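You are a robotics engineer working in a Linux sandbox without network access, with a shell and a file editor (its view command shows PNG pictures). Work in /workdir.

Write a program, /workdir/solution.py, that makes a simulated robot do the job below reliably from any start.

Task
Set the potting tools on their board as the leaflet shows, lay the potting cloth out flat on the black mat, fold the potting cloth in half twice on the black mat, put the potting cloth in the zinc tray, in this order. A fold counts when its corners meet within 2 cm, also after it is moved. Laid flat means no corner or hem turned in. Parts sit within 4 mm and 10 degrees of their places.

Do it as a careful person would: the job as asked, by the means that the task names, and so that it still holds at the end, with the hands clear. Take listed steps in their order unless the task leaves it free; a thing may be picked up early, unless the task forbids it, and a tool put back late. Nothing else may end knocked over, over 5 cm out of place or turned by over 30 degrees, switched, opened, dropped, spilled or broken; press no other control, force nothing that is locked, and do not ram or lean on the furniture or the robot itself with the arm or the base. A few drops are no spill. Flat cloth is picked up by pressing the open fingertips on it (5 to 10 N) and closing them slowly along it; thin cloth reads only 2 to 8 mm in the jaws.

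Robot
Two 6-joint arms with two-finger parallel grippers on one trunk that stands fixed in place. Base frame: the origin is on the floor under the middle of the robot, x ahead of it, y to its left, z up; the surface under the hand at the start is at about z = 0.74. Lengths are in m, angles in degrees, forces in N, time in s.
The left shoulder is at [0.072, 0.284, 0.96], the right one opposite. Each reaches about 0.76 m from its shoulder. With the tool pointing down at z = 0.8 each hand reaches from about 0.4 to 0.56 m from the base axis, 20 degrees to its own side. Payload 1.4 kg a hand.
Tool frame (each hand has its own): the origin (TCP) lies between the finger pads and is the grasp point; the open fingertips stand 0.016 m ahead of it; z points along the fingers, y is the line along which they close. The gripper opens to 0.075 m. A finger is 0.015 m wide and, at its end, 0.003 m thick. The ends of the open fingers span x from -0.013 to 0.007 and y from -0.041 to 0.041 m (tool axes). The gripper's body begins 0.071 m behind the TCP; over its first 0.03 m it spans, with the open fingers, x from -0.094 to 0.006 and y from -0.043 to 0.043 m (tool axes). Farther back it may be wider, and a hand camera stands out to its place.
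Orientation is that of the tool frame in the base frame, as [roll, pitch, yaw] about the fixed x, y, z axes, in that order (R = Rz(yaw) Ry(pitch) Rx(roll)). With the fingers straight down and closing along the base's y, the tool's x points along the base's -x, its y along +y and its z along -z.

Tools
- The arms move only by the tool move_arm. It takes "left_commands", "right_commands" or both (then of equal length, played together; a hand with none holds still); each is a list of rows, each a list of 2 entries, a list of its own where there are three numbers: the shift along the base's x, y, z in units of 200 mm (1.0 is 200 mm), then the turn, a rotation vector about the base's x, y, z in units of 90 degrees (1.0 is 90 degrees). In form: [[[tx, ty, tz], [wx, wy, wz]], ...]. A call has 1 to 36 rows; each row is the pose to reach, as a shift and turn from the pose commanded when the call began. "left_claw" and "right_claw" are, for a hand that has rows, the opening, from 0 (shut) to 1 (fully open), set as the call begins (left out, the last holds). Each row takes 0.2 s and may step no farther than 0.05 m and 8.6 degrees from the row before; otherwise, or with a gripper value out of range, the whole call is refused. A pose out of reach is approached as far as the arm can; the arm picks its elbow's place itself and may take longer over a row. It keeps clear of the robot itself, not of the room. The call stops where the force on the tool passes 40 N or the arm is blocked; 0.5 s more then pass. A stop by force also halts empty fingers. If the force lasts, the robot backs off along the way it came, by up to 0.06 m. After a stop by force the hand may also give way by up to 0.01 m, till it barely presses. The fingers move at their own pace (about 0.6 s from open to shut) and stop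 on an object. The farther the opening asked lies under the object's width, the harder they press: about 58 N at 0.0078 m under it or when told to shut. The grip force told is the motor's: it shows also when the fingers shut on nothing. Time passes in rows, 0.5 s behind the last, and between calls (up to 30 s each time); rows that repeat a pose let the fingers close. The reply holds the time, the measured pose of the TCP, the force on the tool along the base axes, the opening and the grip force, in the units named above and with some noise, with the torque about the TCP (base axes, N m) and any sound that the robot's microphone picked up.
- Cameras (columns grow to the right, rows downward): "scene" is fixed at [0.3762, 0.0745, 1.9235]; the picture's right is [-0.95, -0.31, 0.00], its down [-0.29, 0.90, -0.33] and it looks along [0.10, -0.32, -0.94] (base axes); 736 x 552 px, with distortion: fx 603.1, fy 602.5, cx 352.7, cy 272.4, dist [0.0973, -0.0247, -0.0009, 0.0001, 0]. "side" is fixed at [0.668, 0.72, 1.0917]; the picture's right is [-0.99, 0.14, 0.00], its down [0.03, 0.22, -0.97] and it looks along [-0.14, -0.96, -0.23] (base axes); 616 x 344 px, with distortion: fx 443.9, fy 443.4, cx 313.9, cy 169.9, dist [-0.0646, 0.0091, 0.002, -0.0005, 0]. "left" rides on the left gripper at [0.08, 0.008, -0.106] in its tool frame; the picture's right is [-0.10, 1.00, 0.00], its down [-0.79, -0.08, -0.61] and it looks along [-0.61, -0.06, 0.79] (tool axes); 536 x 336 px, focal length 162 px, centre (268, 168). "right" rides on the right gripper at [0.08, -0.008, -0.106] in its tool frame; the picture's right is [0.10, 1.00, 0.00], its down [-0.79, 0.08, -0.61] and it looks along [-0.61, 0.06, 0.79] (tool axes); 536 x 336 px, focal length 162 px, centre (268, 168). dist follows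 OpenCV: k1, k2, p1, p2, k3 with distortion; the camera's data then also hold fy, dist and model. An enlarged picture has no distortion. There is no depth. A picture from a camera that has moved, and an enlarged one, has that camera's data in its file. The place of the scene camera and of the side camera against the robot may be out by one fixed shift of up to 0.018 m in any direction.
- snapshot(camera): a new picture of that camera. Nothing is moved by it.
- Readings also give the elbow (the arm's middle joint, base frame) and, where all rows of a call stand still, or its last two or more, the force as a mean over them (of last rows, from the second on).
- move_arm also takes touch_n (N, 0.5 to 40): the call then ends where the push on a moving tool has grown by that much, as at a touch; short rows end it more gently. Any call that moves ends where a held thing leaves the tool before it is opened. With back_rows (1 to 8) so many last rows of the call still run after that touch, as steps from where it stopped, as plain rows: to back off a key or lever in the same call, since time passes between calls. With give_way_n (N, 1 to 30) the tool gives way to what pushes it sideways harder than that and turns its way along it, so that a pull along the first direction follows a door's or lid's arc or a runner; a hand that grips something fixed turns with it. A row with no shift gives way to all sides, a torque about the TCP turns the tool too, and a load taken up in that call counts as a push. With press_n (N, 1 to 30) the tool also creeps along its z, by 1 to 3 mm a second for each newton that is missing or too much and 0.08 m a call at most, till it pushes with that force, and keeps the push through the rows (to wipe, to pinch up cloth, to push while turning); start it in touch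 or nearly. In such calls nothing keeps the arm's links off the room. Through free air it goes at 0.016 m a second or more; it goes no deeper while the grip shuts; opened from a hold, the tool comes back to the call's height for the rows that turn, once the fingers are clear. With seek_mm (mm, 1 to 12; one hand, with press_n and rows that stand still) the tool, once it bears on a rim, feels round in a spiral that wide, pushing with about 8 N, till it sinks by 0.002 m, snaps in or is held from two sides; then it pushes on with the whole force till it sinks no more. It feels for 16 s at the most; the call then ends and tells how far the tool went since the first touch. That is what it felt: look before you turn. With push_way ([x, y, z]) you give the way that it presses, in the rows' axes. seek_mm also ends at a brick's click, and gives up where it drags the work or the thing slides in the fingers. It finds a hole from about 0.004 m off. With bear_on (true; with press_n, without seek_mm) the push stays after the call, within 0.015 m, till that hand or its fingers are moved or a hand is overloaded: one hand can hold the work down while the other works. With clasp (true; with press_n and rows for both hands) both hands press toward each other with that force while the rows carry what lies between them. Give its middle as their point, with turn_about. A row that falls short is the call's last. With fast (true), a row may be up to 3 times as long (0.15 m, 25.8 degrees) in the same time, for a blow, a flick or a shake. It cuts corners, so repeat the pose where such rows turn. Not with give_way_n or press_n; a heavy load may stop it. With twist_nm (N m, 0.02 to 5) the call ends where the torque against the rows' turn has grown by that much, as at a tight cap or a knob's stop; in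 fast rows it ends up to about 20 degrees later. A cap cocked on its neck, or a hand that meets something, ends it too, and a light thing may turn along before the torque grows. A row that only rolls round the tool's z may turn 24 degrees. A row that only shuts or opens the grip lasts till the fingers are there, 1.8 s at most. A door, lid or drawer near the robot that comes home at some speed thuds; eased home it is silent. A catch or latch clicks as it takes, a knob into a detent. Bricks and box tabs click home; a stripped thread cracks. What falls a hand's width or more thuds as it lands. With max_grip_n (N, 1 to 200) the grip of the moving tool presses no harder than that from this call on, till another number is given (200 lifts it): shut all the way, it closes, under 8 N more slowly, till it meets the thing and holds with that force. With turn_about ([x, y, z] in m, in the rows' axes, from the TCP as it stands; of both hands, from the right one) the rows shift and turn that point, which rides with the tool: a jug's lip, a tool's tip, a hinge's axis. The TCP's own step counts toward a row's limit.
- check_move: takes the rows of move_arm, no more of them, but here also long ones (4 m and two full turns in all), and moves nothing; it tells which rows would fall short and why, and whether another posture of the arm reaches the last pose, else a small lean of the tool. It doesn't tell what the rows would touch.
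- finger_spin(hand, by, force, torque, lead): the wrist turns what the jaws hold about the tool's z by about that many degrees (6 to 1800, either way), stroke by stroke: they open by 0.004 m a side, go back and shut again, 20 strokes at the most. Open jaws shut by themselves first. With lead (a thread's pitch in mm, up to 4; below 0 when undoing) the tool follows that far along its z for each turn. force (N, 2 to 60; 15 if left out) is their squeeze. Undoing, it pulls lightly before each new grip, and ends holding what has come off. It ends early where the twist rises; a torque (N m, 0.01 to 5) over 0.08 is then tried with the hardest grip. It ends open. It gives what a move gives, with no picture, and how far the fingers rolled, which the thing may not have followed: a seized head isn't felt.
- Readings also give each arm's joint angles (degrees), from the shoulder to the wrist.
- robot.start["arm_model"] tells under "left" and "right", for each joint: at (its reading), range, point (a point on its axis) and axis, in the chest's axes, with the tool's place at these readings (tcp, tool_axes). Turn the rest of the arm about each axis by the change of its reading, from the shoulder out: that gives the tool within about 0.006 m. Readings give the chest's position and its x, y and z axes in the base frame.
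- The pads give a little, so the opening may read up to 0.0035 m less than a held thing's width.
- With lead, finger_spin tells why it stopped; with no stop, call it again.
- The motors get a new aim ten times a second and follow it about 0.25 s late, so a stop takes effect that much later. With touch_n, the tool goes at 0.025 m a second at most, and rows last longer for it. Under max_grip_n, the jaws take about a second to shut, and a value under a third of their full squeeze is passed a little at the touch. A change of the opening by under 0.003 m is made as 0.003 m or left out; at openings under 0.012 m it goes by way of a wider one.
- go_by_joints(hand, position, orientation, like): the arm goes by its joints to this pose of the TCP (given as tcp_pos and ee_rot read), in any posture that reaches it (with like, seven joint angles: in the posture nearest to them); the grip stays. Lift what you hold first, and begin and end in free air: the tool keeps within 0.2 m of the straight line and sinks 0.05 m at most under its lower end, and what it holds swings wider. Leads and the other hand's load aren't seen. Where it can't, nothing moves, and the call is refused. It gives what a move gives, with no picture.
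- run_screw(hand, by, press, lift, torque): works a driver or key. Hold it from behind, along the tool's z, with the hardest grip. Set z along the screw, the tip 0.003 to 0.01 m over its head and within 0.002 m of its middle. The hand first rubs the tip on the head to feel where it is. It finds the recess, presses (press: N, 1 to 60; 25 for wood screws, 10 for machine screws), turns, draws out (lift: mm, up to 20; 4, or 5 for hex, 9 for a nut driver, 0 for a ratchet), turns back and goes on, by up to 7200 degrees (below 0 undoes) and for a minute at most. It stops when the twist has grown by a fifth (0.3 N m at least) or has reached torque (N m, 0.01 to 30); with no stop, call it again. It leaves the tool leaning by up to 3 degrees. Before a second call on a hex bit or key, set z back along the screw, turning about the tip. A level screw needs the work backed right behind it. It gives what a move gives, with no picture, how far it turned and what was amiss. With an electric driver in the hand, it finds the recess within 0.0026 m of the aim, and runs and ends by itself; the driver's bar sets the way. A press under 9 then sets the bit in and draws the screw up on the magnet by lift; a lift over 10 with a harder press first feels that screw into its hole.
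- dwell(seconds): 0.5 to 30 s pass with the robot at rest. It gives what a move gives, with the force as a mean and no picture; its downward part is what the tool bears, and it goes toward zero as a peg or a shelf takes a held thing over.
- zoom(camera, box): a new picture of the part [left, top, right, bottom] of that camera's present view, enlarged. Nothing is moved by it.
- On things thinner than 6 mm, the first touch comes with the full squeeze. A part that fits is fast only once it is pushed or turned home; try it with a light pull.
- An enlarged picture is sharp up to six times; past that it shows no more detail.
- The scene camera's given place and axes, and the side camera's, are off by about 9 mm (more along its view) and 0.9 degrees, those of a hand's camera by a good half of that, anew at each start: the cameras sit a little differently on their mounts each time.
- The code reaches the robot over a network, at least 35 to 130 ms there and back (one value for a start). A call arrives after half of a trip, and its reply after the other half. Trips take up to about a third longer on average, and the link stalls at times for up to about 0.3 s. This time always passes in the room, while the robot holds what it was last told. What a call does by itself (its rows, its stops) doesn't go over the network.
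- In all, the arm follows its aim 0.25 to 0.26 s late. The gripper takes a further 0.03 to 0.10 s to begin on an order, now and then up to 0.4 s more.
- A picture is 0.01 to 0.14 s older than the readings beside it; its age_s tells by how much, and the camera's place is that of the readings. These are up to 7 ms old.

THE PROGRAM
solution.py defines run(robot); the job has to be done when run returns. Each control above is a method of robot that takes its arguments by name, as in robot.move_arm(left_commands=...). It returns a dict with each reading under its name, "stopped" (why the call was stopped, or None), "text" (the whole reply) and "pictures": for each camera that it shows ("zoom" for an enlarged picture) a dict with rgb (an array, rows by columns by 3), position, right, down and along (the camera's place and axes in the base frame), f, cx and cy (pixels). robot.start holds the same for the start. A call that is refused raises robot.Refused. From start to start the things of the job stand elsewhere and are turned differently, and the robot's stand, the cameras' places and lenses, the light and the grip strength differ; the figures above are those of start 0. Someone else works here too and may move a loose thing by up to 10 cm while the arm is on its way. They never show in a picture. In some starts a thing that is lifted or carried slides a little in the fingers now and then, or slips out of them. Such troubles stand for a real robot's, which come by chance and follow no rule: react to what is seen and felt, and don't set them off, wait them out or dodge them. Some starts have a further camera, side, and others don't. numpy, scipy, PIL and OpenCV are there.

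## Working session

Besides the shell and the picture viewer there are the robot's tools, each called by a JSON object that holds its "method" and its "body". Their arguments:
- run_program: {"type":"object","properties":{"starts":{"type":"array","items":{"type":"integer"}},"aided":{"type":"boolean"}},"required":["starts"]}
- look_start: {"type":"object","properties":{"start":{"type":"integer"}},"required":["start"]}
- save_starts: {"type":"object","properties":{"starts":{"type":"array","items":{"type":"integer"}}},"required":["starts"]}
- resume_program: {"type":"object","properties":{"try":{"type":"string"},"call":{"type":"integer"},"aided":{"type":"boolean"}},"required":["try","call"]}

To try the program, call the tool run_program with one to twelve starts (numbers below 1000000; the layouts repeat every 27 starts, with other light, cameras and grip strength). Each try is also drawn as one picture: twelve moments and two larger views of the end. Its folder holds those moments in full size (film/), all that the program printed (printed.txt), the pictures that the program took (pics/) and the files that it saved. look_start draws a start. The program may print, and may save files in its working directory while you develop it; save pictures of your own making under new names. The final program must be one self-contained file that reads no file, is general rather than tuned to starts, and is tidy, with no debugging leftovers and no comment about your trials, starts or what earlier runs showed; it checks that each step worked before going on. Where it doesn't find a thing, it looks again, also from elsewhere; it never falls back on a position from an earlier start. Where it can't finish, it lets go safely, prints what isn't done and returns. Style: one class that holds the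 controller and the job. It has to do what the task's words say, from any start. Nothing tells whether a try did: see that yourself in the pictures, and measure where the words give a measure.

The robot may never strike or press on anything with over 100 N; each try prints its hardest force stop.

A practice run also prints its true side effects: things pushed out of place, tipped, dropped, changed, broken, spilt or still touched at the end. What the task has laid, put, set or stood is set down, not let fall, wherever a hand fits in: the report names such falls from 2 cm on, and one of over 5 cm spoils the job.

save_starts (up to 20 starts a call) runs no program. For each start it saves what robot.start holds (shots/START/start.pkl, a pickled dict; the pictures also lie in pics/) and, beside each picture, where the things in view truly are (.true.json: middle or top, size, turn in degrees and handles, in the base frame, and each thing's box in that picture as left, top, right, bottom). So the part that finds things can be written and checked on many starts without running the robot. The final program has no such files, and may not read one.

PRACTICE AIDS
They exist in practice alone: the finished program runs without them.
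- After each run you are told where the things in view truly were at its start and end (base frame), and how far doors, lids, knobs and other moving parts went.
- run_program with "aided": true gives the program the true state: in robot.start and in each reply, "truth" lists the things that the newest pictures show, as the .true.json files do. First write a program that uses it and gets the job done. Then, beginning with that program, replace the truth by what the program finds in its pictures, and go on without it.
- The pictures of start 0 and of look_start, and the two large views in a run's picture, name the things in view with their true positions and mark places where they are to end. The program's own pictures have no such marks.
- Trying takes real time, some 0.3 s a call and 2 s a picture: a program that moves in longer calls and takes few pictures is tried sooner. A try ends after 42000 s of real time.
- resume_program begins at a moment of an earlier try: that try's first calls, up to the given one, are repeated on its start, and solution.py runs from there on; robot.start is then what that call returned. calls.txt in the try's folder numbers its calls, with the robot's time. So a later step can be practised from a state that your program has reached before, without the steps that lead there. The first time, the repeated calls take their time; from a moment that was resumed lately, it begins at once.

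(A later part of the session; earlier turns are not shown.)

```bash
cd /workdir && cat src/q_fold.py
```

```text
    # ------------------------------------------------------------ folding

    def footprint_costs(self, ground, middles, u, half):
        """How unfit the mat is for a rectangle of cloth at these middles, with its first half size along u."""
        shape = box_grid((0, 0), half, 0.02)[:, :2] @ np.array([u, across(u)])
        return map_value(ground, ground.cost, np.asarray(middles)[..., None, :] + shape).mean(-1)

    def crease_grips(self, view, corners, sides, insets):
        """The ways for two hands to pinch a crease that runs from the middle of one of these sides to the opposite one."""
        halves, grips = (corners + np.roll(corners, -1, 0)) / 2, []
        for k in sides:
            u = unit(halves[k] - halves[k - 2])
            left, right = inset_point(view, halves[k], -u, insets[k]), inset_point(view, halves[k - 2], u, insets[k - 2])
            poses, cost = self.pinch_pair({"left": left, "right": right}, dict.fromkeys(HANDS, heading(across(u))), FOLD_GAP)
            grips.append(NS(u=u, middle=(left + right) / 2, reach=norm(left - right) / 2, poses=poses, cost=cost, inner=None))
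        return [grip for grip in grips if grip.cost < 50]

    def strip_grips(self, view, strip):
        """The ways to pinch the strip across its middle, each with the inner pinch that the hand at the open edge makes first."""
        grips, rest = self.crease_grips(view, strip.corners, (0, 2), (HEM_INSET, 0.0, RIDGE_INSET, 0.0)), RIDGE_INSET - OPEN_INSET
        for grip in grips:
            hand = min(HANDS, key=lambda h: SIDE[h] * grip.u @ strip.facing)
            grip.inner, grip.middle, grip.reach = {hand: grip.poses[hand]}, grip.middle + SIDE[hand] * grip.u * rest / 2, grip.reach + rest / 2
            T, cost = self.pinch_options(hand, grip.middle + SIDE[hand] * grip.u * grip.reach, heading(across(grip.u)), RIDGE_GAP, 0.0)
            cost += (50 * (T[:, :3, 1] @ grip.poses[hand][:3, 1] < 0)
                     + 2 * crowding(self.arms_apart({hand: T, OTHER[hand]: grip.poses[OTHER[hand]][None]}, FOLD_GAP)))
            grip.poses[hand], grip.cost = T[cost.argmin()], 0.3 * grip.cost + cost.min()
        return [grip for grip in grips if grip.cost < 50]

    def fold_places(self, grips, run, sequel):
        """Where cloth that hangs from its crease may be laid after such a run, best first; sequel(way) rates the way that the crease comes to face."""
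        ground, middles, places = self.ground_costs(), box_grid(self.mat[:2, 3], (0.14, 0.14), 0.014)[:, :2], []
        for grip, side in itertools.product(grips, (1, -1)):
            way, width = side * across(grip.u), grip.reach + HEM_INSET + 0.01
            cost = (grip.cost + sequel(way) + 8 * self.footprint_costs(ground, middles, grip.u, (width, HALF_SIDE / 2 + 0.015))
                    + 0.15 * self.footprint_costs(ground, middles - way * (run - 0.1), grip.u, (width, 0.02)) + np.linalg.norm(middles - grip.middle, axis=1))
            for h in HANDS:
                end = middles + SIDE[h] * grip.u * grip.reach + way * (HALF_SIDE / 2 - RIDGE)
                last, first = (np.linalg.norm(p - SHOULDER[h][:2], axis=1) for p in (end, end - way * (run - 0.02)))
                cost = cost + (8 * np.maximum(last - 0.5, 0) + 8 * np.maximum(first - 0.6, 0) + 8 * np.maximum(0.26 - np.minimum(last, first), 0)
                               + 15 * np.maximum(0.06 - map_value(ground, ground.room, end), 0))
            places += [NS(cost=float(cost[k]), grip=grip, way=way, middle=middles[k]) for k in np.argsort(cost)[[0, 8, 30, 80]]]
        return sorted(places, key=lambda place: place.cost)

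    def plan_folds(self, grips, route, sequel, closed=(0, 0)):
        """Ways to lift the cloth by its crease and lay it down along a route, with its closed edge the higher one; best first."""
        found, (backs, heights, tilts, slants) = [], np.array([(0, HALF_SIDE + 0.032, 0, 0), *route]).T
        for place in self.fold_places(grips, backs[1], sequel):
            grip = place.grip
            middles = np.c_[place.middle + np.outer(HALF_SIDE / 2 - RIDGE - backs, place.way), MAT_Z + heights]
            middles[0, :2] = grip.middle
            arms = grip.reach * np.c_[np.outer(np.cos(slants), grip.u), np.sin(slants) * np.sign(grip.u @ closed)]
            turns = [turn(tilt * lift_to(across(place.way), 0.0)) for tilt in tilts]
            place.plans, effort = self.plan_routes(grip.poses, {h: middles + SIDE[h] * arms for h in HANDS},
                                                   {h: [R @ grip.poses[h][:3, :3] for R in turns] for h in HANDS}, creased=True)
            place.parts = (grip.cost, place.cost, effort)  # DEV
            place.cost += 0.2 * effort
            found += [place] if effort < 50 else []
            if len(found) == 6:
                break
        return sorted(found, key=lambda place: place.cost)

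    def to_tray(self):
        return unit(self.tray[:2, 3] - self.mat[:2, 3])

    def hover_for(self, grip):
        for hand, T in grip.poses.items():
            if norm(self.where(hand) - shifted(T, 0.06 * UP)) > 0.1:
                self.travel(hand, shifted(T, 0.06 * UP), FOLD_GAP, still=2)

    def corner_rise(self, corners, k):
        """How high a corner stands: seen at a slant from the nearer hand, it juts out over the hem that runs across the view."""
        hand = min(HANDS, key=lambda h: norm(self.tip(h)[:2] - corners[k]))
        sight = lift_to(corners[k], MAT_Z) - (self.where(hand) @ MOUNT[hand])[:3, 3]
        hem, out = sorted((unit(corners[k] - corners[k - i]) for i in (1, 3)), key=lambda u: u @ sight[:2])
        near = self.look_at_cloth(hand, corners[k] - 0.04 * hem - 0.015 * out, 0.08)
        if near is None:
            return 0.0
        along, beyond = np.array([-hem, out]) @ (near.outline[plan_sample(near, near.unknown, near.outline[None])[0] == 0] - corners[k]).T
        tip, rest = along < 0.035, (along > 0.045) & (beyond > -0.03)
        dev_near(self, near, None, corners[k])  # DEV
        if min(tip.sum(), rest.sum()) < 10:
            return 0.0
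        return (beyond[tip].max() - np.median(beyond[rest])) / max(out @ sight[:2] / -sight[2] - 0.4, 0.4)

    def first_folds(self, view):
        """Ways to make the first fold, best first. A corner that stands up is best put in the lower layer, where it is held down."""
        corners = hem_corners(view)
        grips = self.crease_grips(view, corners, range(4), [HEM_INSET] * 4)
        if not grips:
            return []
        self.hover_for(min(grips, key=lambda grip: grip.cost))
        rises = np.array([self.corner_rise(corners, k) for k in range(4)])
        dev_rises(self, corners, rises)  # DEV
        return self.plan_folds(grips, FIRST_FOLD, lambda way: 150 * np.clip(rises - 0.007, 0, 0.02) @ ((corners - view.middle) @ way < 0)
                               - 0.2 * way @ self.to_tray())

    def second_folds(self, view, strip):
        return self.plan_folds(self.strip_grips(view, strip), SECOND_FOLD,
                               lambda way: 0.5 * way[0] - 0.3 * unit(way + strip.facing) @ self.to_tray(), strip.facing)

    def strip_places(self, strip):
        """The strip's present place and the best place on the mat for its second fold, each with its cost."""
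        ground, middles = self.ground_costs(), np.vstack([strip.middle, box_grid(self.mat[:2, 3], (0.14, 0.14), 0.014)[:, :2]])
        reach, places = np.max([np.linalg.norm(middles - SHOULDER[h][:2], axis=1) for h in HANDS], 0), []
        for swing in np.radians(np.roll(np.arange(-120, 121, 10), -12)):
            facing = direction(heading(strip.facing) + swing)
            cost = (6 * self.footprint_costs(ground, middles, facing, (HALF_SIDE / 2 + 0.01, HALF_SIDE + 0.01)) + 0.25 * abs(swing)
                    + 2 * np.linalg.norm(middles - strip.middle, axis=1) - 0.3 * facing @ self.to_tray() + 1.5 * facing[0] ** 2
                    + 5 * np.maximum(reach - 0.46, 0))
            for k in [0] * (not places) + list(np.argsort(cost)[[0, 5, 15]]):
                points = middles[k] + np.outer([HALF_SIDE / 2 - HEM_INSET, RIDGE_INSET - HALF_SIDE / 2 + 0.004 * bool(places)], facing)
                grip = 0.6 * min(self.pinch_pair(dict(zip(HANDS, points[::s])), dict.fromkeys(HANDS, heading(across(facing))), FOLD_GAP)[1] for s in (1, -1))
                places.append(NS(cost=cost[k] + grip, middle=middles[k], swing=swing, grip=grip))
        return places[0], min(places[1:], key=lambda place: place.cost)

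    def steer_strip(self, strip, place):
        """Draws the strip by the corner, and in the way, that bring it nearest to a place."""
        ground, options, length = self.ground_costs(), [], across(strip.facing)
        for corner, angle, run in itertools.product(strip.corners, np.radians(range(0, 101, 20)), (0.025, 0.05, 0.09, 0.13)):
            out, aside = (u * np.sign(u @ (corner - strip.middle)) for u in (length, strip.facing))
            point, by = corner - 0.028 * (out + aside), run * (math.cos(angle) * out + math.sin(angle) * aside)
            corners, swing = towed(strip.corners, point, by)
            lying = self.footprint_costs(ground, corners.mean(0), direction(heading(length) + swing), (HALF_SIDE, HALF_SIDE / 2))
            cramped = max(0.03 - map_value(ground, ground.room, point + by), 0) + 0.01 * map_value(ground, ground.cost, np.array([point, point + by])).sum()
            options.append((0.3 * abs(place.swing - swing) + norm(place.middle - corners.mean(0)) + 0.15 * lying + 3 * cramped + 0.1 * run, point, by, swing))
        return any(self.draw_cloth(*option[1:]) for option in sorted(options, key=lambda o: o[0])[:25])

    def arrange_strip(self, closed):
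        """Turns and straightens the strip until both hands can take it across its middle; gives the view and the strip, or None."""
        for attempt in range(14):
            view = self.cloth_in_sight()
            strip = view and oblong(view, closed)
            if not strip or not 0.4 < view.share < 0.56:
                return None
            closed, short, (here, best) = strip.facing, CLOTH_SIDE - strip.sides[[0, 2]], self.strip_places(strip)
            flaw = max(*short, *strip.ragged[[0, 2]], 0.7 * strip.skew)
            dev_strip(self, view, strip, flaw, here, best)  # DEV
            if attempt == 13 and flaw < 0.02:
                return view, strip
            if flaw < 0.035 and (here.grip > best.grip + 1.2 or here.cost > best.cost + 0.5 + 0.15 * attempt):
                self.steer_strip(strip, best)
            elif flaw > 0.008 + 0.0004 * attempt:
                k = 2 * int(short.argmax())
                ends = sorted(((k, k + 1), (k + 1, k)), key=lambda e: (strip.corners[e[0]] - strip.corners[e[1]]) @ (strip.middle - best.middle))
                any(self.draw_cloth(strip.corners[i] + 0.04 * unit(strip.middle - strip.corners[i]) + 0.01 * unit(strip.corners[3 - i] - strip.corners[i]),
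                                    (0.015 + flaw) * unit(strip.corners[i] - strip.corners[other])) for i, other in ends)
            else:
                return view, strip
        return None

    def grip_ridge(self, hand, T):
        """Brings the parted fingers, clear of the mat, to a pose astride a ridge of cloth and shuts them; tells whether they hold it."""
        self.follow({hand: [shifted(T, 0.001 * UP)]}, 0.015)
        self.settle(hand, T, 0.002, 2)
        self.work_jaws([hand], 0, 2, max_grip_n=25)
        log('   ridge', hand, self.gap(hand))  # DEV
        return self.holds_cloth(hand)

    def pinch_strip(self, poses, inner):
        """Takes both layers of the strip. Only a pinch at its closed edge raises both, so the other hand follows that ridge outward."""
        (hand, T), = inner.items()
        if not self.pinch({OTHER[hand]: poses[OTHER[hand]]}, FOLD_GAP, 0.03, 0.003):
            return False
        self.follow({hand: [shifted(T, 0.045 * UP)]}, claws={hand: RIDGE_GAP})
        self.settle(hand, shifted(T, 0.045 * UP), 0.002, 2)
        if not self.grip_ridge(hand, shifted(T, 0.005 * UP)):
            return False
        self.follow({hand: [shifted(T, 0.03 * UP), shifted(T, 0.01 * UP)]}, 0.015)
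        self.work_jaws([hand], 0.022)
        return self.grip_ridge(hand, shifted(poses[hand], 0.007 * UP))

    def fold(self, view, places, thinnest):
        """Pinches the crease with both hands, lifts the cloth and lays it at the first passable place; gives that place, or None."""
        for place in places:
            poses = place.grip.poses
            self.hover_for(place.grip)
            if self.passable({h: [T, *place.plans[h]] for h, T in poses.items()}):
                break
        else:
            return None
        dev_place(self, place)  # DEV
        shifts = {h: self.cloth_shift(h, view, apply(T, FINGERTIP)[:2]) for h, T in poses.items()}
        if any(shift is None for shift in shifts.values()):
            return None
        poses, between = {h: shifted(T, lift_to(shifts[h], 0.0)) for h, T in poses.items()}, lift_to(sum(shifts.values()) / 2, 0.0)
        if place.grip.inner:
            held = self.pinch_strip(poses, {h: shifted(T, between) for h, T in place.grip.inner.items()})
        else:
            held = self.pinch(poses, FOLD_GAP, 0.012, 0.003)
        dev_ridge(self, view, place, shifts)  # DEV
        if not held or not all(thinnest < self.gap(h) < 0.009 for h in HANDS):
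            self.let_go(HANDS, FOLD_GAP)
            return None
        held = not self.follow(place.plans, 0.03, free=False) and all(map(self.holds_cloth, HANDS))
        dev_laid(self)  # DEV
        self.release_crease(HANDS)
        return place if held else None

    def release_crease(self, hands):
        """Opens a little and draws the fingers back off the crease."""
        if max(self.tip(h)[2] for h in hands) > MAT_Z + 0.03:
            return self.put_down()
        self.work_jaws(hands, 0.016)
        back = {h: shifted(self.where(h), 0.004 * UP - 0.035 * self.where(h)[:3, 2]) for h in hands}
        return self.follow({h: [T, shifted(T, 0.05 * UP)] for h, T in back.items()}, 0.02, still=0)

    def fold_once(self):
        """Lays the cloth out flat and folds it in half; gives the way that the crease faces, or None."""
        for _ in range(4):
            view = self.lay_flat()
            if view is None:
                break
            dev_stage(self, 'flat')  # DEV
            place = self.fold(view, self.first_folds(view), 0.001)
            if place:
                return place.way
        return None

    def fold_again(self, closed):
        """Folds the strip, whose crease faces this way, in half; gives the ways that both creases face, or None."""
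        dev_stage(self, 'fold1', closed)  # DEV
        for _ in range(3):
            view, strip = self.arrange_strip(closed) or (None, None)
            if strip is None:
                break
            dev_stage(self, 'strip', strip.facing)  # DEV
            closed, place = strip.facing, self.fold(view, self.second_folds(view, strip), 0.00295)
            if place:
                return closed, place.way
        return None

    # ------------------------------------------------------------ taking the folded cloth to the tray

    def aim_packet(self, creases):
        """Turns the folded cloth until its closed corner points at the tray; gives its view and outline, or None if it is not folded."""
        for attempt in range(5):
            view = self.cloth_in_sight()
            if view is None or not 0.19 < view.share < 0.32:
                return None
            packet = oblong(view, creases[1])
            packet.creases = across(packet.facing) * np.sign(across(packet.facing) @ creases[0]), packet.facing
            swing = wrap(heading(self.tray[:2, 3] - packet.middle) - heading(sum(packet.creases)))
            dev_packet(self, view, packet, swing)  # DEV
            if abs(swing) < 0.3 or attempt == 4:
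                break
            swing = next((s for s in np.clip(swing, -1.4, 1.4) * np.array([1, 0.6, 0.3]) if self.draw_cloth(packet.middle, np.zeros(2), s, WIDE_GAP)), 0.0)
            creases = [direction(heading(way) + swing) for way in packet.creases]
        return view, packet

    def plan_tow(self, point, along, by):
        """How one hand takes the folded cloth by its crease at a point and tows it, low, over the rim into the tray.

        Where the tray is far off, the hand turns on the way and keeps to the tray's near side."""
        best = NS(cost=math.inf)
        for swing, hand in itertools.product((0.0, 0.3, -0.3, 0.6, -0.6), HANDS):
            end = point + by - 0.05 * abs(swing) * unit(point + by - SHOULDER[hand][:2])
            route = [*lift_to([point + 0.04 * unit(by), end - 0.03 * unit(by)], MAT_Z + TOW_HEIGHT), lift_to(end, TRAY_Z + 0.009)]
            poses, costs = self.pinch_options(hand, point, along, RIDGE_GAP, 0.0, height=MAT_Z + 0.007)
            costs += 6 * abs(swing)
            for half in np.split(np.arange(len(poses)), 2):
                k = half[costs[half].argmin()]
                if costs[k] < min(best.cost, 50):
                    axes = [turn(s * swing * UP) @ poses[k, :3, :3] for s in (0, 1, 1)]
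                    plans, cost = self.plan_routes({hand: poses[k]}, {hand: route}, {hand: axes}, creased=True)
                    if cost < 50 and costs[k] + 0.2 * cost < best.cost:
                        best = NS(cost=costs[k] + 0.2 * cost, hand=hand, pose=poses[k], plans=plans)
        return best

    def tow(self, view, packet, aside, wary):
        """Takes the folded cloth this far from its closed corner and tows it into the tray; tells whether it was held."""
        k = int((packet.corners[1] - packet.corners[0]) @ packet.creases[0] > 0)
        apex, along, back = packet.corners[k], packet.corners[1 - k] - packet.corners[k], packet.corners[3 - k] - packet.corners[k]
        point = apex + unit(back) * max(norm(back) - HALF_SIDE + RIDGE - 0.008, 0.003) + aside * unit(along)
        by = self.tray[:2, 3] - packet.middle
        plan = self.plan_tow(point, heading(across(along)), by + 0.015 * unit(by))
        log('   tow', plan.cost, plan.cost < 50 and plan.hand, 'size', packet.sides)  # DEV
        if plan.cost >= 50:
            self.draw_cloth(apex + 0.07 * unit(packet.middle - apex), 0.09 * unit(unit(by) * (norm(by) > 0.4) + 0.5 * unit(-apex)), gap=RIDGE_GAP)
            return False
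        hand = plan.hand
        self.travel(hand, shifted(plan.pose, 0.06 * UP), RIDGE_GAP, still=2)
        shift = self.cloth_shift(hand, view, point)
        if shift is None and wary:
            return False
        T = plan.pose if shift is None else shifted(plan.pose, lift_to(shift / 2, 0.0))
        for goal, step in ((shifted(T, 0.035 * UP), 0.02), (T, 0.012)):
            self.follow({hand: [goal]}, step)
            self.settle(hand, goal, 0.002, 2)
        self.work_jaws([hand], 0, 2, max_grip_n=25)
        log('   tow grip', self.gap(hand))  # DEV
        if not self.holds_cloth(hand):
            self.let_go([hand], RIDGE_GAP)
            return False
        self.follow(plan.plans, 0.025, free=False)
        dev_laid(self)  # DEV
        self.release_crease([hand])
        return True

    def settle_in_tray(self):
        """Slides the folded cloth off the tray's rim, square into its middle; gives the view of it once it lies inside, or None."""
        for attempt in range(4):
            self.park()
            self.track_furniture(self.picture("scene"))
            view = self.look_at_cloth("scene", self.tray[:2, 3], 0.3)
            if view is None:
                break
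            margin = (TRAY_HALF - np.abs(apply(inverse(self.tray), lift_to(view.outline, TRAY_Z))[:, :2])).min()
            dev_tray(self, view, margin)  # DEV
            if margin > (0.026, 0.016, 0.008, 0.004)[attempt]:
                return view
            packet = oblong(view, self.tray[:2, 0])
            if attempt == 3 or norm(packet.middle - self.tray[:2, 3]) > 0.11:
                break
            swing = 0.8 * wrap(heading(self.tray[:, 0]) - heading(packet.facing))
            self.draw_cloth(packet.middle, self.tray[:2, 3] - packet.middle, swing, WIDE_GAP, TRAY_Z + 0.002)
        return None

    def stow_cloth(self, creases):
        """Brings the folded cloth, whose creases face these ways, into the tray; tells whether it lies there and is still folded."""
        dev_stage(self, 'fold2', creases)  # DEV
        for attempt, aside in enumerate((0.03, 0.03, 0.03, 0.045, 0.06, 0.03, 0.045)):
            view, packet = self.aim_packet(creases) or (None, None)
            if packet is None:
                break
            creases, view = packet.creases, self.tow(view, packet, aside, attempt < 1) and self.settle_in_tray()
            if view:
                return 0.19 < view.share < 0.32
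        return False
```

```bash
cd /workdir && cat exp/plib.py | cut -c1-260; cat mk.sh; cat seq.py | head -30
```

```text
import traceback
VIEWS=[]
def tcloth(j): return j.robot.truth.get('potting cloth') if hasattr(j.robot,'truth') else None
def keepv(j,v,tag,**more):
    k='%03d_%s'%(len(VIEWS),tag);VIEWS.append(k)
    pickle.dump(dict(origin=v.origin,tones=v.tones.astype(np.float16),unk=np.packbits(v.unk),rgb=cv2.imencode('.png',v.rgb)[1],truth=tcloth(j),mat=j.mat,tmat=getattr(j.robot,'truth',{}).get('black mat'),scene=j.scene_pose,**more),open('v_%s.pkl'%k,'wb'));retur
def tshort(j):
    t=tcloth(j)
    if not t: return ''
    C=np.array(t['own_corners']);return 'open %.2f tshort %s z %s'%(t['lies_open'],np.round(376-np.linalg.norm(C-np.roll(C,1,0),axis=1)*1e3).astype(int).tolist(),np.round(C[:,2]*1e3-742).astype(int).tolist())
def dev_smooth(j,v,s,astray):
    log('SMOOTH',keepv(j,v,'smooth'),'share %.3f flaw %.0f astray %.0f'%(v.share,s.flaw*1e3,astray*1e3),*[np.round(x*1e3).astype(int).tolist() for x in (s.missing,s.notches,s.short,s.slack[:2])],tshort(j),'t %.0f'%j.reading['clock'])
def dev_round(j,v,g):
    log('ROUND',keepv(j,v,'round',marks=[x.point for x in (g or {}).values()]),'share %.2f'%v.share,g and {h:'%.1f'%x.hem for h,x in g.items()},tshort(j),'t %.0f n %d'%(j.reading['clock'],j.robot.n))
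def dev_near(j,near,view,point): keepv(j,near,'near',point=point)
def dev_hang(j): pass
def dev_laid(j):
    j.robot.snapshot(camera='left');log('   laid',pairs(j))
def pairs(j):
    t=tcloth(j)
    if not t: return ''
    C=np.array(t['own_corners']);return {'%d%d'%(a,b):np.round((C[b]-C[a])*1e3).astype(int).tolist() for a,b in itertools.combinations(range(4),2) if norm(C[a]-C[b])<.12}
def dev_place(j,p): j.flat_truth=true_corners(j).copy();log('   fold: grip %d mid %s way %d %s'%(np.degrees(heading(p.grip.u)),p.middle,np.degrees(heading(p.way)),np.round(p.parts,1)),'tilt',[round(np.degrees(np.arcsin(abs(p.plans[h][-1][2,1])))) for h in HAND
def dev_ridge(j,view,place,shifts):
    ref=keepv(j,view,'ref');C0=np.array(j.flat_truth);g=place.grip
    for h in HANDS:
        p=g.middle+SIDE[h]*g.reach*g.u;v=j.look_at_cloth(h,p,.2)
        if v: keepv(j,v,'lift',hand=h,T=j.where(h),ref=ref,point=p,way=place.way,shift=shifts[h],u=g.u)
    log('   hems moved',np.round((true_corners(j)-C0)[:,:2]@place.way*1e3))
def folded_view(j,tag,near=None):
    j.park();j.track_furniture(j.picture('scene'));v=j.look_at_cloth('scene',near);w=j.look_at_cloth('scene',v.middle,.24 if v.share>.35 else .16)
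    log('FOLD',keepv(j,w,tag),'share %.3f'%w.share,pairs(j),'top',(tcloth(j) or {}).get('top_z'),'t %.0f n %d'%(j.reading['clock'],j.robot.n));return w
def offset(j): return j.mat[:2,3]-np.array(j.robot.truth['black mat']['top'][:2]) if 'black mat' in j.robot.truth else np.zeros(2)
def tpose(j,n):
    t=j.robot.truth.get(n);return t and (np.round(np.array(t['centre'][:2])*1e3).tolist(),t['yaw'])
def guarded(f,*a):
    try: return f(*a)
    except Exception: log('CRASH',traceback.format_exc()[-900:])
def dev_strip(j,v,s,flaw,here,best): log('STRIP',keepv(j,v,'strip'),'share %.3f flaw %.0f'%(v.share,flaw*1e3),*[np.round(x*1e3).astype(int).tolist() for x in (s.sides,s.ragged,s.skew)],'facing %d here %.1f/%.1f best %.1f/%.1f swing %d by %s'%(np.degrees(headin
def dev_tray(j,v,m): log('TRAYED',keepv(j,v,'tray'),'share %.3f margin %.0f'%(v.share,m*1e3),pairs(j),'t %.0f n %d'%(j.reading['clock'],j.robot.n))
def dev_packet(j,v,P,swing): log('PACKET',keepv(j,v,'packet'),'share %.3f'%v.share,np.round(P.sides*1e3).astype(int).tolist(),'swing %d'%np.degrees(swing),pairs(j))
def tray_name(j): return 'zinc tray' if 'zinc tray' in j.robot.truth else 'kit tray'
def dev_stage(j,name,arg=None):
    j.stage=(name,arg)
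    if name=='items':
        log('ITEMS',[dev_seat(j,it)[5:] for it in KIT],'intr %.3f %.3f'%(j.intrusion(j.board,BOARD_HALF),j.intrusion(j.tray,TRAY_HALF)),j.strayed('board'),j.strayed('tray'))
    if name in('fold1','fold2'):
        v=folded_view(j,name);sidepic(j,name,np.r_[v.middle,MAT_Z],.13)
    checkpoint(j,name);times(j)
def dev_done(j):
    j.picture('scene');log('END',[dev_seat(j,it)[5:] for it in KIT],j.strayed('board'),j.strayed('tray'),pairs(j));times(j)
def dev_pinch(j,h,T):
    if tcloth(j): log('   corner dist',np.round(np.linalg.norm(true_corners(j)[:,:2]+offset(j)-apply(T,FINGERTIP)[:2],axis=1)*1e3).astype(int).tolist())
def dev_fetched(j,g):
    v=j.look_at_cloth()
    if v: log('   fetched',keepv(j,v,'round',marks=[x.point for x in g.values()]))
def restore_from(robot,f):
    d=pickle.load(open(f,'rb'));j=PottingJob.__new__(PottingJob);vars(j).update(d);j.robot=Counted(robot);j.reading=robot.start;j.aim_lost=dict.fromkeys(HANDS,True);j.heap=[];j.spreads=iter(range(45));return j
def landing_pics(j,label):
    ims=[]
    for h in HANDS:
        c=j.zoom_on(h,j.tip(h)+np.array([[x,y,z] for x in(-.05,.05) for y in(-.05,.05) for z in(-.03,.01)]));ims.append(cv2.resize(c.rgb,(round(220*c.rgb.shape[1]/c.rgb.shape[0]),220),interpolation=cv2.INTER_AREA))
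    m=(j.tip('left')+j.tip('right'))/2
    for name in('scene','side'):
        if name in j.gains:
            c=camera_of(j.robot.snapshot(camera=name)['pictures'][name]) if name=='side' else j.scene
            r=j.picture(name,box_round(c,np.vstack([box_corners(j.tip(h),.04) for h in HANDS]),0)).rgb;s=min(220/r.shape[0],330/r.shape[1]);r=cv2.resize(r,None,fx=s,fy=s,interpolation=cv2.INTER_AREA)
            ims.append(np.pad(r,((0,220-r.shape[0]),(0,0),(0,0))))
    im=np.hstack(ims)[:,:1300];frame(np.pad(im,((0,0),(0,1300-im.shape[1]),(0,0))),label)
def landing_log(j,label,way):
    j.robot.snapshot(camera='left');C=true_corners(j);o=[]
    for h in HANDS:
        p=j.tip(h);d=C+np.r_[offset(j),0]-p;k=np.linalg.norm(d,axis=1).argmin();o.append('tip x %.0f z %.0f corner ahead %.0f z %.0f'%(p[:2]@way*1e3,(p[2]-MAT_Z)*1e3,d[k,:2]@way*1e3,C[k,2]*1e3-742))
    log('   ',label,' | '.join(o))
def dev_place(j,p):
    if not tcloth(j): return log('   fold: grip %d mid %s way %d %s'%(np.degrees(heading(p.grip.u)),p.middle,np.degrees(heading(p.way)),np.round(p.parts,1)))
    C=j.flat_truth=true_corners(j).copy();trail=[i for i in range(4) if (C[i,:2]-C[:,:2].mean(0))@p.way<0];lead=[i for i in range(4) if i not in trail]
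    if p.grip.inner:
        tops=getattr(j,'tops',None)
        if tops: j.order=sorted(trail,key=lambda i:i not in tops)+sorted(lead,key=lambda i:i in tops)
        else: j.order=sorted(trail,key=lambda i:-C[i,2]);j.order+=sorted(lead,key=lambda i:(i-j.order[0])%2)
        j.axes2=np.array([p.way,SIDE[list(p.grip.inner)[0]]*p.grip.u])
    else: j.tops=trail;j.order=None
    log('   fold: grip %d mid %s way %d %s'%(np.degrees(heading(p.grip.u)),p.middle,np.degrees(heading(p.way)),np.round(p.parts,1)),'tilt',*[[int(np.degrees(math.atan2(-T[:2,2]@p.way,-T[2,2]))) for T in p.plans[h][-7::3]] for h in HANDS],'open',p.grip.inner an
def pairs(j):
    t=tcloth(j)
    if not t: return ''
    C=np.array(t['own_corners']);D=np.linalg.norm(C[:,None]-C,axis=2)
    if D.max()<.12 and getattr(j,'order',None):
        R=(C[j.order,:2]-C[j.order[2],:2])@j.axes2.T
        return 'LAYERS s %s out %s z %s MAX %.0f ADJ %.0f'%(*[np.round(x*1e3).astype(int).tolist() for x in (R[:,0],R[:,1],C[j.order,2]-.742)],D.max()*1e3,max(D[i,i-1] for i in range(4))*1e3)
    return {'%d%d'%(a,b):np.round((C[b]-C[a])*1e3).astype(int).tolist() for a,b in itertools.combinations(range(4),2) if D[a,b]<.12}
def dev_ridge(j,view,place,shifts):
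    if tcloth(j): j.robot.snapshot(camera='left');log('   hems moved',np.round((true_corners(j)-j.flat_truth)[j.order or slice(4),:2]@place.way*1e3),[j.gap(h) for h in HANDS])
def dev_rises(j,c,r):
    C=true_corners(j) if tcloth(j) else None
    log('   rises',np.round(r*1e3),C is not None and [round(C[np.linalg.norm(C[:,:2]+offset(j)-p,axis=1).argmin(),2]*1e3-742) for p in c],np.round(c[:,0],2))
#!/bin/bash
cd /workdir; cat src/[a-y]_*.py exp/devhead.py $(for n in "$@"; do echo exp/$n.py; done) > solution.py
import sys,re
for r in sys.argv[1:]:
    out=[]
    for l in open(r+'/dev.txt'):
        if l.startswith('ROUND'): m=re.search(r"share ([\d.]+) (\{.*?\}|None)",l);out.append('|'+m[1][1:]+'('+','.join(re.findall(r"'([\d.]+)",m[2]))+')')
        elif l.startswith('   stretch'): out.append('s'+l.split()[4][2:4])
        elif l.startswith('   flip'): a=l.split();out.append('F' if float(a[1])*int(a[2])<-.05 else '')
        elif l.startswith('SMOOTH'): out.append('~'+l.split()[5])
        elif l.startswith('CHECKPOINT'): out.append(' ['+l.split()[1]+' '+l.split()[5].split('.')[0]+']')
        elif 'NO LIFT' in l: out.append('X')
    print(r[5:],''.join(out)[:int(__import__('os').environ.get('W',420))])
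```

```bash
cd /workdir && cat src/m_room.py; sed -n 1,30p src/a_geom.py; cat names.py
```

```text
    # ------------------------------------------------------------ making room on the mat

    def intrusion(self, T, half):
        """How far the board or the tray, at this pose, reaches onto the mat from its side."""
        P = apply(inverse(self.table_frame()) @ T, box_outline((0, 0), half, 0.005)[0])
        return MAT_HALF[1] - (np.sign(P[:, 1].mean()) * P[np.abs(P[:, 0]) < MAT_HALF[0] - 0.01, 1]).min(initial=1)

    def off_table(self, T, half):
        """How far the board or the tray, at this pose, is from standing safely on the table, in sight and clear of the leaflet."""
        x, y, _ = apply(inverse(self.table_frame()), T[:3, 3])
        outline, scene = apply(T, box_outline((0, 0), half, 0.02)[0]), moved_camera(self.scene, self.scene_pose)
        leaflet = distance_to(self.furniture()["leaflet"][0], outline).min()
        return max(0.0, -0.15 - x, abs(y) - 0.6, 0.01 - leaflet) + 0.1 * max(0.85 - in_view(scene, project(scene, outline)).mean(), 0)

    def haul(self, hand, start, by):
        """Moves the tool on against a load, with the motors leading by as much as the joints trail; tells whether it got there."""
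        lead, count = np.zeros(6), math.ceil(norm(by) / 0.012)
        for s in np.minimum(np.arange(1, count + 4) / count, 1):
            goal = shifted(start, s * np.asarray(by))
            q = self.angles_for(hand, goal)[0]
            stopped, miss = self.play({hand: [q + lead]}), norm(pose_change(self.where(hand), goal)[0])
            if stopped or miss > 0.04 or (s == 1 and miss < 0.003):
                break
            lead += 0.7 * (q - self.motor_angles(hand) - self.errors[hand][6:12] * self.sense[hand])
        log('   haul', hand, np.round(np.asarray(by) * 1e3), 'miss %.1f' % (miss * 1e3), np.degrees(lead).round(1), self.reading[hand + '_ft_force'])  # DEV
        return miss < 0.006

    def plan_shove(self, by, aside=0.0):
        """How shut fingers push the board by a shift, along a line through its middle or a little aside of that."""
        way, best = unit(by), NS(cost=math.inf, by=by)
        local = way @ self.board[:3, :2]
        k = np.argmax(np.abs(local) / BOARD_HALF)
        normal, depth = self.board[:3, k] * np.sign(local[k]), BOARD_HALF[k] / abs(local[k])
        if abs(local[k]) < 0.88 or abs(aside - depth * local[1 - k]) > BOARD_HALF[1 - k] - 0.025:
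            return best
        point, balls = lift_to(self.board[:3, 3] - depth * way + aside * self.board[:3, 1 - k], MAT_Z + 0.006), hand_balls(0.0)
        for hand in HANDS:
            T = tip_poses(turn(heading(point - SHOULDER[hand]) * UP) @ STANCES, point)
            T = T[T[:, 2, 2] < -0.55]
            centres = placed(T, balls[:, :3]) - point
            ahead = np.where(centres[..., 2] + point[2] < BOARD_Z + 0.4 * balls[:, 3], centres @ normal + balls[:, 3], -1)
            contact = centres[np.arange(len(T)), ahead.argmax(1)] + balls[ahead.argmax(1), 3:] * normal
            T[:, :2, 3] -= (contact + SHOVE_RUN * way)[:, :2]
            slack, room = self.pose_quality(hand, np.concatenate([T, pose(p=0.06 * UP) @ T, pose(p=SHOVE_RUN * way) @ T]), 0.0,
                                            ("table", "board", "heap", OTHER[hand]))
            slack = np.minimum(slack.reshape(3, -1).min(0), self.angles_for(hand, pose(p=by + 0.02 * way) @ T)[1])
            room = room.reshape(3, -1).min(0)
            cost = (1 + T[:, 2, 2] + 40 * ahead.max(1) + 4 * np.maximum(0.25 - slack, 0) + 60 * np.maximum(0.03 - room, 0)
                    + 3 * (1 - abs(local[k])) + 60 * abs(aside) + 50 * ((slack < 0.04) | (room < 0.012)))
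            if cost.min() < best.cost:
                best = NS(cost=float(cost.min()), hand=hand, pose=T[cost.argmin()], by=by, act=self.shove)
        return best

    def shove(self, plan):
        hand = plan.hand
        self.travel(hand, shifted(plan.pose, 0.07 * UP), 0.0, still=3)
        fit = self.fit_board(self.picture("scene"), self.board)
        log('   shove', hand, np.round(plan.by * 1e3), 'cost %.1f' % plan.cost, 'lean %.0f' % np.degrees(np.arccos(-plan.pose[2, 2])), 'share %.2f' % fit.share, fit.good)  # DEV
        if fit.share > 0.5 and not self.follow({hand: [plan.pose]}, 0.015):
            self.haul(hand, plan.pose, plan.by + SHOVE_RUN * unit(plan.by))
            self.regain_aim(hand)
        back = shifted(self.where(hand), -0.012 * unit(plan.by))
        self.follow({hand: [back, shifted(back, 0.07 * UP)]}, 0.02, still=0)
        self.park()
        self.track_furniture(self.picture("scene"), ours=True)

    def tug(self, hand, T, by, width, lift):
        """Grips a rim or a rib of about this width at a tool pose, lifts it a little and draws it by a shift."""
        if not self.follow({hand: [T]}, 0.012, free=bool(lift)):
            self.settle(hand, T, 0.002, 2)
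            self.work_jaws([hand], 0, 2, max_grip_n=45)
            log('   rim', self.gap(hand), np.round((self.where(hand) - T)[:3, 3] * 1e3, 1))  # DEV
            if 0.25 * width < self.gap(hand) < width + 0.004:
                start = self.where(hand)
                if lift:
                    self.haul(hand, start, lift * UP)
                self.haul(hand, shifted(start, lift * UP), by)
                self.follow({hand: [shifted(self.where(hand), -lift * UP)]}, 0.005, free=False)
        self.work_jaws([hand], RIM_GAP)
        self.follow({hand: self.eased(hand, np.array([shifted(self.where(hand), z * UP) for z in (0.025, 0.07)]))}, 0.025, still=0)

    def plan_pull(self, by):
        """How a hand takes the empty board by the rib between its first two slots and draws it, slots first, by a shift."""
        T = tip_poses(np.array([hand_axes(heading(self.board[:, 0]), lean) for lean in np.radians(np.arange(20, 47, 2))]), apply(self.board, RIB))
        plans = []
        for hand in HANDS:
            slack, room = np.reshape(self.pose_quality(hand, np.concatenate([T, pose(p=by) @ T]), RIM_GAP, ("board", OTHER[hand])), (2, 2, -1)).min(1)
            cost = 1 + T[:, 2, 2] + 4 * np.maximum(0.3 - slack, 0) + 50 * ((slack < 0.04) | (room < 0.008))
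            plans.append(NS(cost=float(cost.min()), hand=hand, pose=T[cost.argmin()], by=by, act=self.pull))
        return min(plans, key=lambda plan: plan.cost)

    def pull(self, plan):
        hand, neighbour = plan.hand, KIT[4]
        self.travel(hand, self.hover_over(hand, plan.pose), RIM_GAP, still=0)
        self.follow({hand: [plan.pose @ STAND_OFF]}, 0.03, still=3)
        seat = self.look_at_seat(hand, neighbour)
        log('   pull', hand, np.round(plan.by * 1e3), 'cost %.1f' % plan.cost, 'lean %.0f' % np.degrees(np.arccos(-plan.pose[2, 2])))  # DEV
        if seat is not None:
            self.tug(hand, seat @ inverse(self.board @ neighbour.seat) @ plan.pose, plan.by, RIB_WIDTH, 0.0)
        self.park()
        self.track_furniture(self.picture("scene"), ours=True)

    def plan_board_return(self):
        """The easiest push that brings the board back to about where it stood."""
        back = self.strayed("board")
        ends = [0.028 * np.r_[direction(heading(back) + a), 0] for a in np.radians(np.arange(105, 256, 25))]
        for asides in ((0.0,), (0.0, 0.025, -0.025)):
            plan = min((self.plan_shove(back + end, aside) for end in ends for aside in asides), key=lambda p: p.cost + 5 * norm(p.by))
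            if plan.cost < 2:
                break
        return plan

    def plan_board_aside(self):
        """The best move of the empty board off the mat and within reach: a short one, or one that can be undone when it is full."""
        board, poses, options = self.board, self.poses, []

        def out_of_reach(T):
            seats = np.array([(T @ item.seat)[:3, 3] for item in KIT])
            reach = np.linalg.norm((seats - SHOULDER["left"])[:, :2], axis=1) - [0.62 if item.upright else 0.65 for item in KIT]
            return max(*reach, 0.08 - distance_to(solid(pose(p=PLATFORM[0]), PLATFORM[1] + UP), seats).min(), 0)

        def unfit(T):
            return 30 * max(self.intrusion(T, BOARD_HALF) - 0.015, 0) + 100 * self.off_table(T, BOARD_HALF) + 60 * out_of_reach(T)

        ways = [(heading(self.table_frame()[:, 1]) + a, self.plan_shove) for a in np.radians(np.arange(-60, 61, 7.5))]
        if out_of_reach(board) > 0.045:
            ways += [(heading(-board[:, 0]) + a, self.plan_pull) for a in (-0.2, 0.0, 0.2)]
        for (way, planner), length in itertools.product(ways, np.arange(0.018, 0.16, 0.0075)):
            by = length * np.r_[direction(way), 0]
            far = norm((shifted(board, by) - self.homes["board"])[:2, 3]) > STRAY
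            if not far or self.intrusion(shifted(board, by), BOARD_HALF) > 0.008 or planner == self.plan_pull:
                options.append((unfit(shifted(board, by)) + 4 * length + 0.3 * far, far, by, planner))
        for _, far, by, planner in sorted((o for o in options if o[0] < unfit(board) - 0.2), key=lambda o: o[0]):
            plan = planner(by)
            if plan.cost < 50 and far:
                self.board = shifted(board, by + 0.01 * unit(by))
                self.poses = {item.name: self.board @ item.seat for item in KIT}
                plan.cost += 50 * (self.plan_board_return().cost > (49 if planner == self.plan_pull else 1.9))
                self.board, self.poses = board, poses
            if plan.cost < 50:
                return plan
        return None

    def clear_board(self):
        for _ in range(3):
            plan = self.plan_board_aside()
            if plan is None:
                break
            plan.act(plan)

    def drag_tray(self, by):
        """Takes the tray by the rim that faces the mat, lifts that over the mat's edge and draws the tray by a shift."""
        options = []
        for hand, (k, sign), aside in itertools.product(HANDS, itertools.product((0, 1), (1, -1)), (0, 0.03, -0.03, 0.07, -0.07)):
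            normal = sign * self.tray[:3, k]
            if normal @ self.table_frame()[:3, 1] > 0.45:
                point = self.tray[:3, 3] + normal * (TRAY_HALF[k] - 0.002) + aside * self.tray[:3, 1 - k]
                T, cost = self.pinch_options(hand, point, heading(normal), RIM_GAP, 0.0, [pose(p=by)], TRAY_Z + 0.003)
                options.append((cost.min() + 12 * abs(aside) + 6 * (1 - abs(normal @ unit(by))), hand, T[cost.argmin()]))
        cost, hand, T = min(options, key=lambda o: o[0])
        log('   drag tray', hand, np.round(by * 1e3), 'cost %.1f' % cost)  # DEV
        if cost < 50:
            self.travel(hand, shifted(T, 0.06 * UP), RIM_GAP, still=3)
            if norm((find_tray(self.picture("scene"), self.tray)[0] - self.tray)[:2, 3]) < 0.02:
                self.tug(hand, T, by, 0.004, 0.008)
        self.park()
        self.track_furniture(self.picture("scene"), ours=True)

    def clear_tray(self):
        """Draws the empty tray away until the cloth has room between it and the board."""
        F = self.table_frame()
        for _ in range(3):
            wanted = min(-0.015, 0.02 - self.intrusion(self.board, BOARD_HALF) - 0.03)
            if self.intrusion(self.tray, TRAY_HALF) < wanted + 0.025:
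                break
            shifts = [length * sign * self.tray[:3, k] for k, sign in itertools.product((0, 1), (1, -1)) for length in np.arange(0.02, 0.2, 0.01)
                      if sign * self.tray[:3, k] @ F[:3, 1] < -0.45]
            self.drag_tray(min(shifts, key=lambda by: 5 * max(self.intrusion(shifted(self.tray, by), TRAY_HALF) - wanted, 0)
                               + norm(by) + 20 * self.off_table(shifted(self.tray, by), TRAY_HALF)))

    def strayed(self, name):
        return (self.homes[name] - getattr(self, name))[:3, 3] * [1, 1, 0]

    def return_furniture(self):
        """Puts tray and board back where they stood; tells whether both are there."""
        for _ in range(4):
            if norm(self.strayed("tray")) > STRAY - 0.012:
                self.drag_tray(self.strayed("tray"))
        for _ in range(5):
            plan = norm(self.strayed("board")) > STRAY + 0.004 and self.plan_board_return()
            if plan and plan.cost < 50:
                self.shove(plan)
        return max(norm(self.strayed(name)) for name in self.homes) < 0.05
"""Potting kit: set the tools on their board, spread the cloth, fold it twice, put it in the tray."""
import itertools
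import math
import re
from types import SimpleNamespace as NS

import cv2
import numpy as np
from scipy import ndimage, optimize
from scipy.spatial import cKDTree
from scipy.spatial.transform import Rotation

HANDS = ("left", "right")
SIDE = {"left": 1.0, "right": -1.0}
OTHER = {"left": "right", "right": "left"}
UP = np.array([0.0, 0.0, 1.0])


# ---------------------------------------------------------------- geometry

def unit(v):
    v = np.asarray(v, float)
    return v / (np.linalg.norm(v) + 1e-12)


def norm(v):
    return float(np.linalg.norm(v))


def wrap(a):
# undefined global names and unknown self attributes in solution.py
import ast,builtins,symtable,re,sys
src=open(sys.argv[1] if len(sys.argv)>1 else 'solution.py').read();top=symtable.symtable(src,'s','exec');G={s.get_name() for s in top.get_symbols() if s.is_assigned() or s.is_imported() or s.is_namespace()}|set(dir(builtins));used=set()
def walk(t):
    for s in t.get_symbols():
        if s.is_referenced() and ((s.is_global() and not s.is_local()) or t is top):
            used.add(s.get_name())
            if s.get_name() not in G: print('undefined',s.get_name(),'in',t.get_name())
        elif t.get_type()=='function' and s.is_local() and not s.is_referenced() and s.get_name() not in('_','self') and len(sys.argv)>2 and not any(s.get_name() in c.get_identifiers() for c in t.get_children()): print('unused local',s.get_name(),'in',t.get_name())
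    for c in t.get_children(): walk(c)
walk(top)
tree=ast.parse(src);cls=[n for n in tree.body if isinstance(n,ast.ClassDef)][0];M={n.name for n in cls.body if isinstance(n,ast.FunctionDef)}
A=[n for n in ast.walk(cls) if isinstance(n,ast.Attribute) and isinstance(n.value,ast.Name) and n.value.id=='self'];S={n.attr for n in A if isinstance(n.ctx,ast.Store)}
print('unknown self:',{n.attr for n in A}-M-S,'unused methods:',M-{n.attr for n in A})
if len(sys.argv)>2: print('unused globals',{s.get_name() for s in top.get_symbols()}-used)
```

```bash
cd /workdir && python - <<'E'
from ed import *
sub('src/r_job.py','''    def perform(self):''','''    def leave_off(self):
        """Sets down what the hands hold, opens them and takes them clear."""
        self.put_down()
        for hand in HANDS:
            if self.reading[hand + "_grip_force"] > 3 and self.gap(hand) > 0.03:
                self.carry({hand: [lift_to(self.tip(hand), MAT_Z + 0.035)]}, free=False)
                self.let_go([hand], FULL_GAP)
        self.park()

    def attempt(self, step):
        """Takes a step and tells whether it worked; after a refused call or a picture that makes no sense it is begun anew."""
        for count in range(3):
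            try:
                if count:
                    self.leave_off()
                return step()
            except (self.robot.Refused, ValueError, IndexError, cv2.error) as trouble:
                print("Interrupted:", trouble)
                log('INTERRUPTED', traceback.format_exc()[-900:])  # DEV
        return False

    def perform(self):''')
sub('src/r_job.py','lambda name: steps[name](), steps))','lambda name: self.attempt(steps[name]), steps))')
sub('src/r_job.py','not self.return_furniture():','not self.attempt(self.return_furniture):')
sub('src/r_job.py','''        self.park()
        return undone''','''        self.attempt(self.leave_off)
        return undone''')
sub('src/h_plan.py','if self.mat is None else self.way_to','if self.tray is None else self.way_to')
open('src/z_run.py','w').write('''

def run(robot):
    undone = PottingJob(robot).perform()
    print("Not done: " + "; ".join(undone) if undone else "The job is done.")
''')
open('fin.sh','w').write('''#!/bin/bash
cd /workdir; cat src/[a-z]_*.py | grep -v '# DEV$' > ${1:-solution.py}; python names.py ${1:-solution.py} x
''')
open('exp/p1.py','w').write('''_stage=dev_stage
def dev_stage(j,name,arg=None):
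    _stage(j,name,arg)
    if name=='items': j.robot._cap[0]=j.reading['clock']+1000
    if name=='fold1' and not getattr(j,'once',0): j.once=1;j.robot._cap[0]=j.reading['clock']+620
def run(robot):
    j=PottingJob(Counted(robot));j.keep=0;j.robot._cap[0]=1500
    log('UNDONE',guarded(j.perform));guarded(dev_done,j)
''')
E
chmod +x fin.sh; ./fin.sh tmp/final.py; wc tmp/final.py; ./mk.sh clib ilib plib p1; python names.py
```

```text
unused local .0 in genexpr
unused local .0 in genexpr
unused local .0 in genexpr
unused local moves in best_match
unused local T in best_match
unused local gap in hand_blocks
unused local s in hand_blocks
unused local hand in give
unused local q in give
unused local gap in hand_balls
unused local s in hand_balls
unused local z in hand_balls
unused local joints in arm_balls
unused local hinge in hinge_turns
unused local y in hinge_turns
unused local run in cloth_view
unused local .0 in genexpr
unused local yaw in squareness
unused local .0 in genexpr
unused local closed in oblong
unused local angles in lathed
unused local thick in flat_head
unused local .0 in genexpr
unused local .0 in genexpr
unused local cam in lambda
unused local .0 in genexpr
unused local .0 in genexpr
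unused local .0 in genexpr
unused local hull in silhouette
unused local .0 in genexpr
unused local .0 in genexpr
unused local .0 in genexpr
unused local poses in lambda
unused local axes in match_item
unused local .0 in genexpr
unused local .0 in genexpr
unused local .0 in genexpr
unused local depth in genexpr
unused local .0 in genexpr
unused local .0 in genexpr
unused local .0 in genexpr
unused local .0 in genexpr
unused local origins in next_rows
unused local .0 in genexpr
unused local .0 in genexpr
unused local i in play
unused local .0 in genexpr
unused local goal in swing
unused local .0 in genexpr
unused local scale in calibration_poses
unused local .0 in genexpr
unused local noise in fit_arms
unused local .0 in genexpr
unused local reaches in calibrate
unused local misses in calibrate
unused local .0 in genexpr
unused local skip in solids
unused local .0 in genexpr
unused local .0 in genexpr
unused local .0 in genexpr
unused local marks in plan_routes
unused local origin in passable
unused local points in floor_under
unused local .0 in genexpr
unused local middle in map_ground
unused local size in map_ground
unused local angle in map_ground
unused local .0 in genexpr
unused local .0 in genexpr
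unused local .0 in genexpr
unused local T in out_of_reach
unused local .0 in genexpr
unused local F in clear_tray
unused local .0 in genexpr
unused local along in pinch_options
unused local .0 in genexpr
unused local .0 in genexpr
unused local within in touch_down
unused local misses in touch_down
unused local .0 in genexpr
unused local axes in stroke
unused local poses in stretch
unused local z in away
unused local .0 in genexpr
unused local aside in lay_down
unused local upright in lay_down
unused local .0 in genexpr
unused local over in lay_from_both_hands
unused local up in lay_from_both_hands
unused local high in lay_from_both_hands
unused local swing in lay_from_both_hands
unused local .0 in genexpr
unused local s in genexpr
unused local .0 in genexpr
unused local .0 in genexpr
unused local edge in unroll
unused local hem in unroll
unused local ways in unroll
unused local .0 in genexpr
unused local .0 in genexpr
unused local point in iron_corner
unused local .0 in genexpr
unused local arms in plan_folds
unused local turns in plan_folds
unused local .0 in genexpr
unused local .0 in genexpr
unused local .0 in genexpr
unused local .0 in genexpr
unused local .0 in genexpr
unused local view in fold
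unused local between in fold
unused local .0 in genexpr
unused local .0 in genexpr
unused local .0 in genexpr
unused local .0 in genexpr
unused local .0 in genexpr
unknown self: set() unused methods: {'__init__', 'perform'}
unused globals {'nominal_mount', 'on_plane', 'BOARD_THICK', 'run', 'HEAP_SHARE'}
  3163  23118 185451 tmp/final.py
unknown self: set() unused methods: {'__init__', 'perform'}
```

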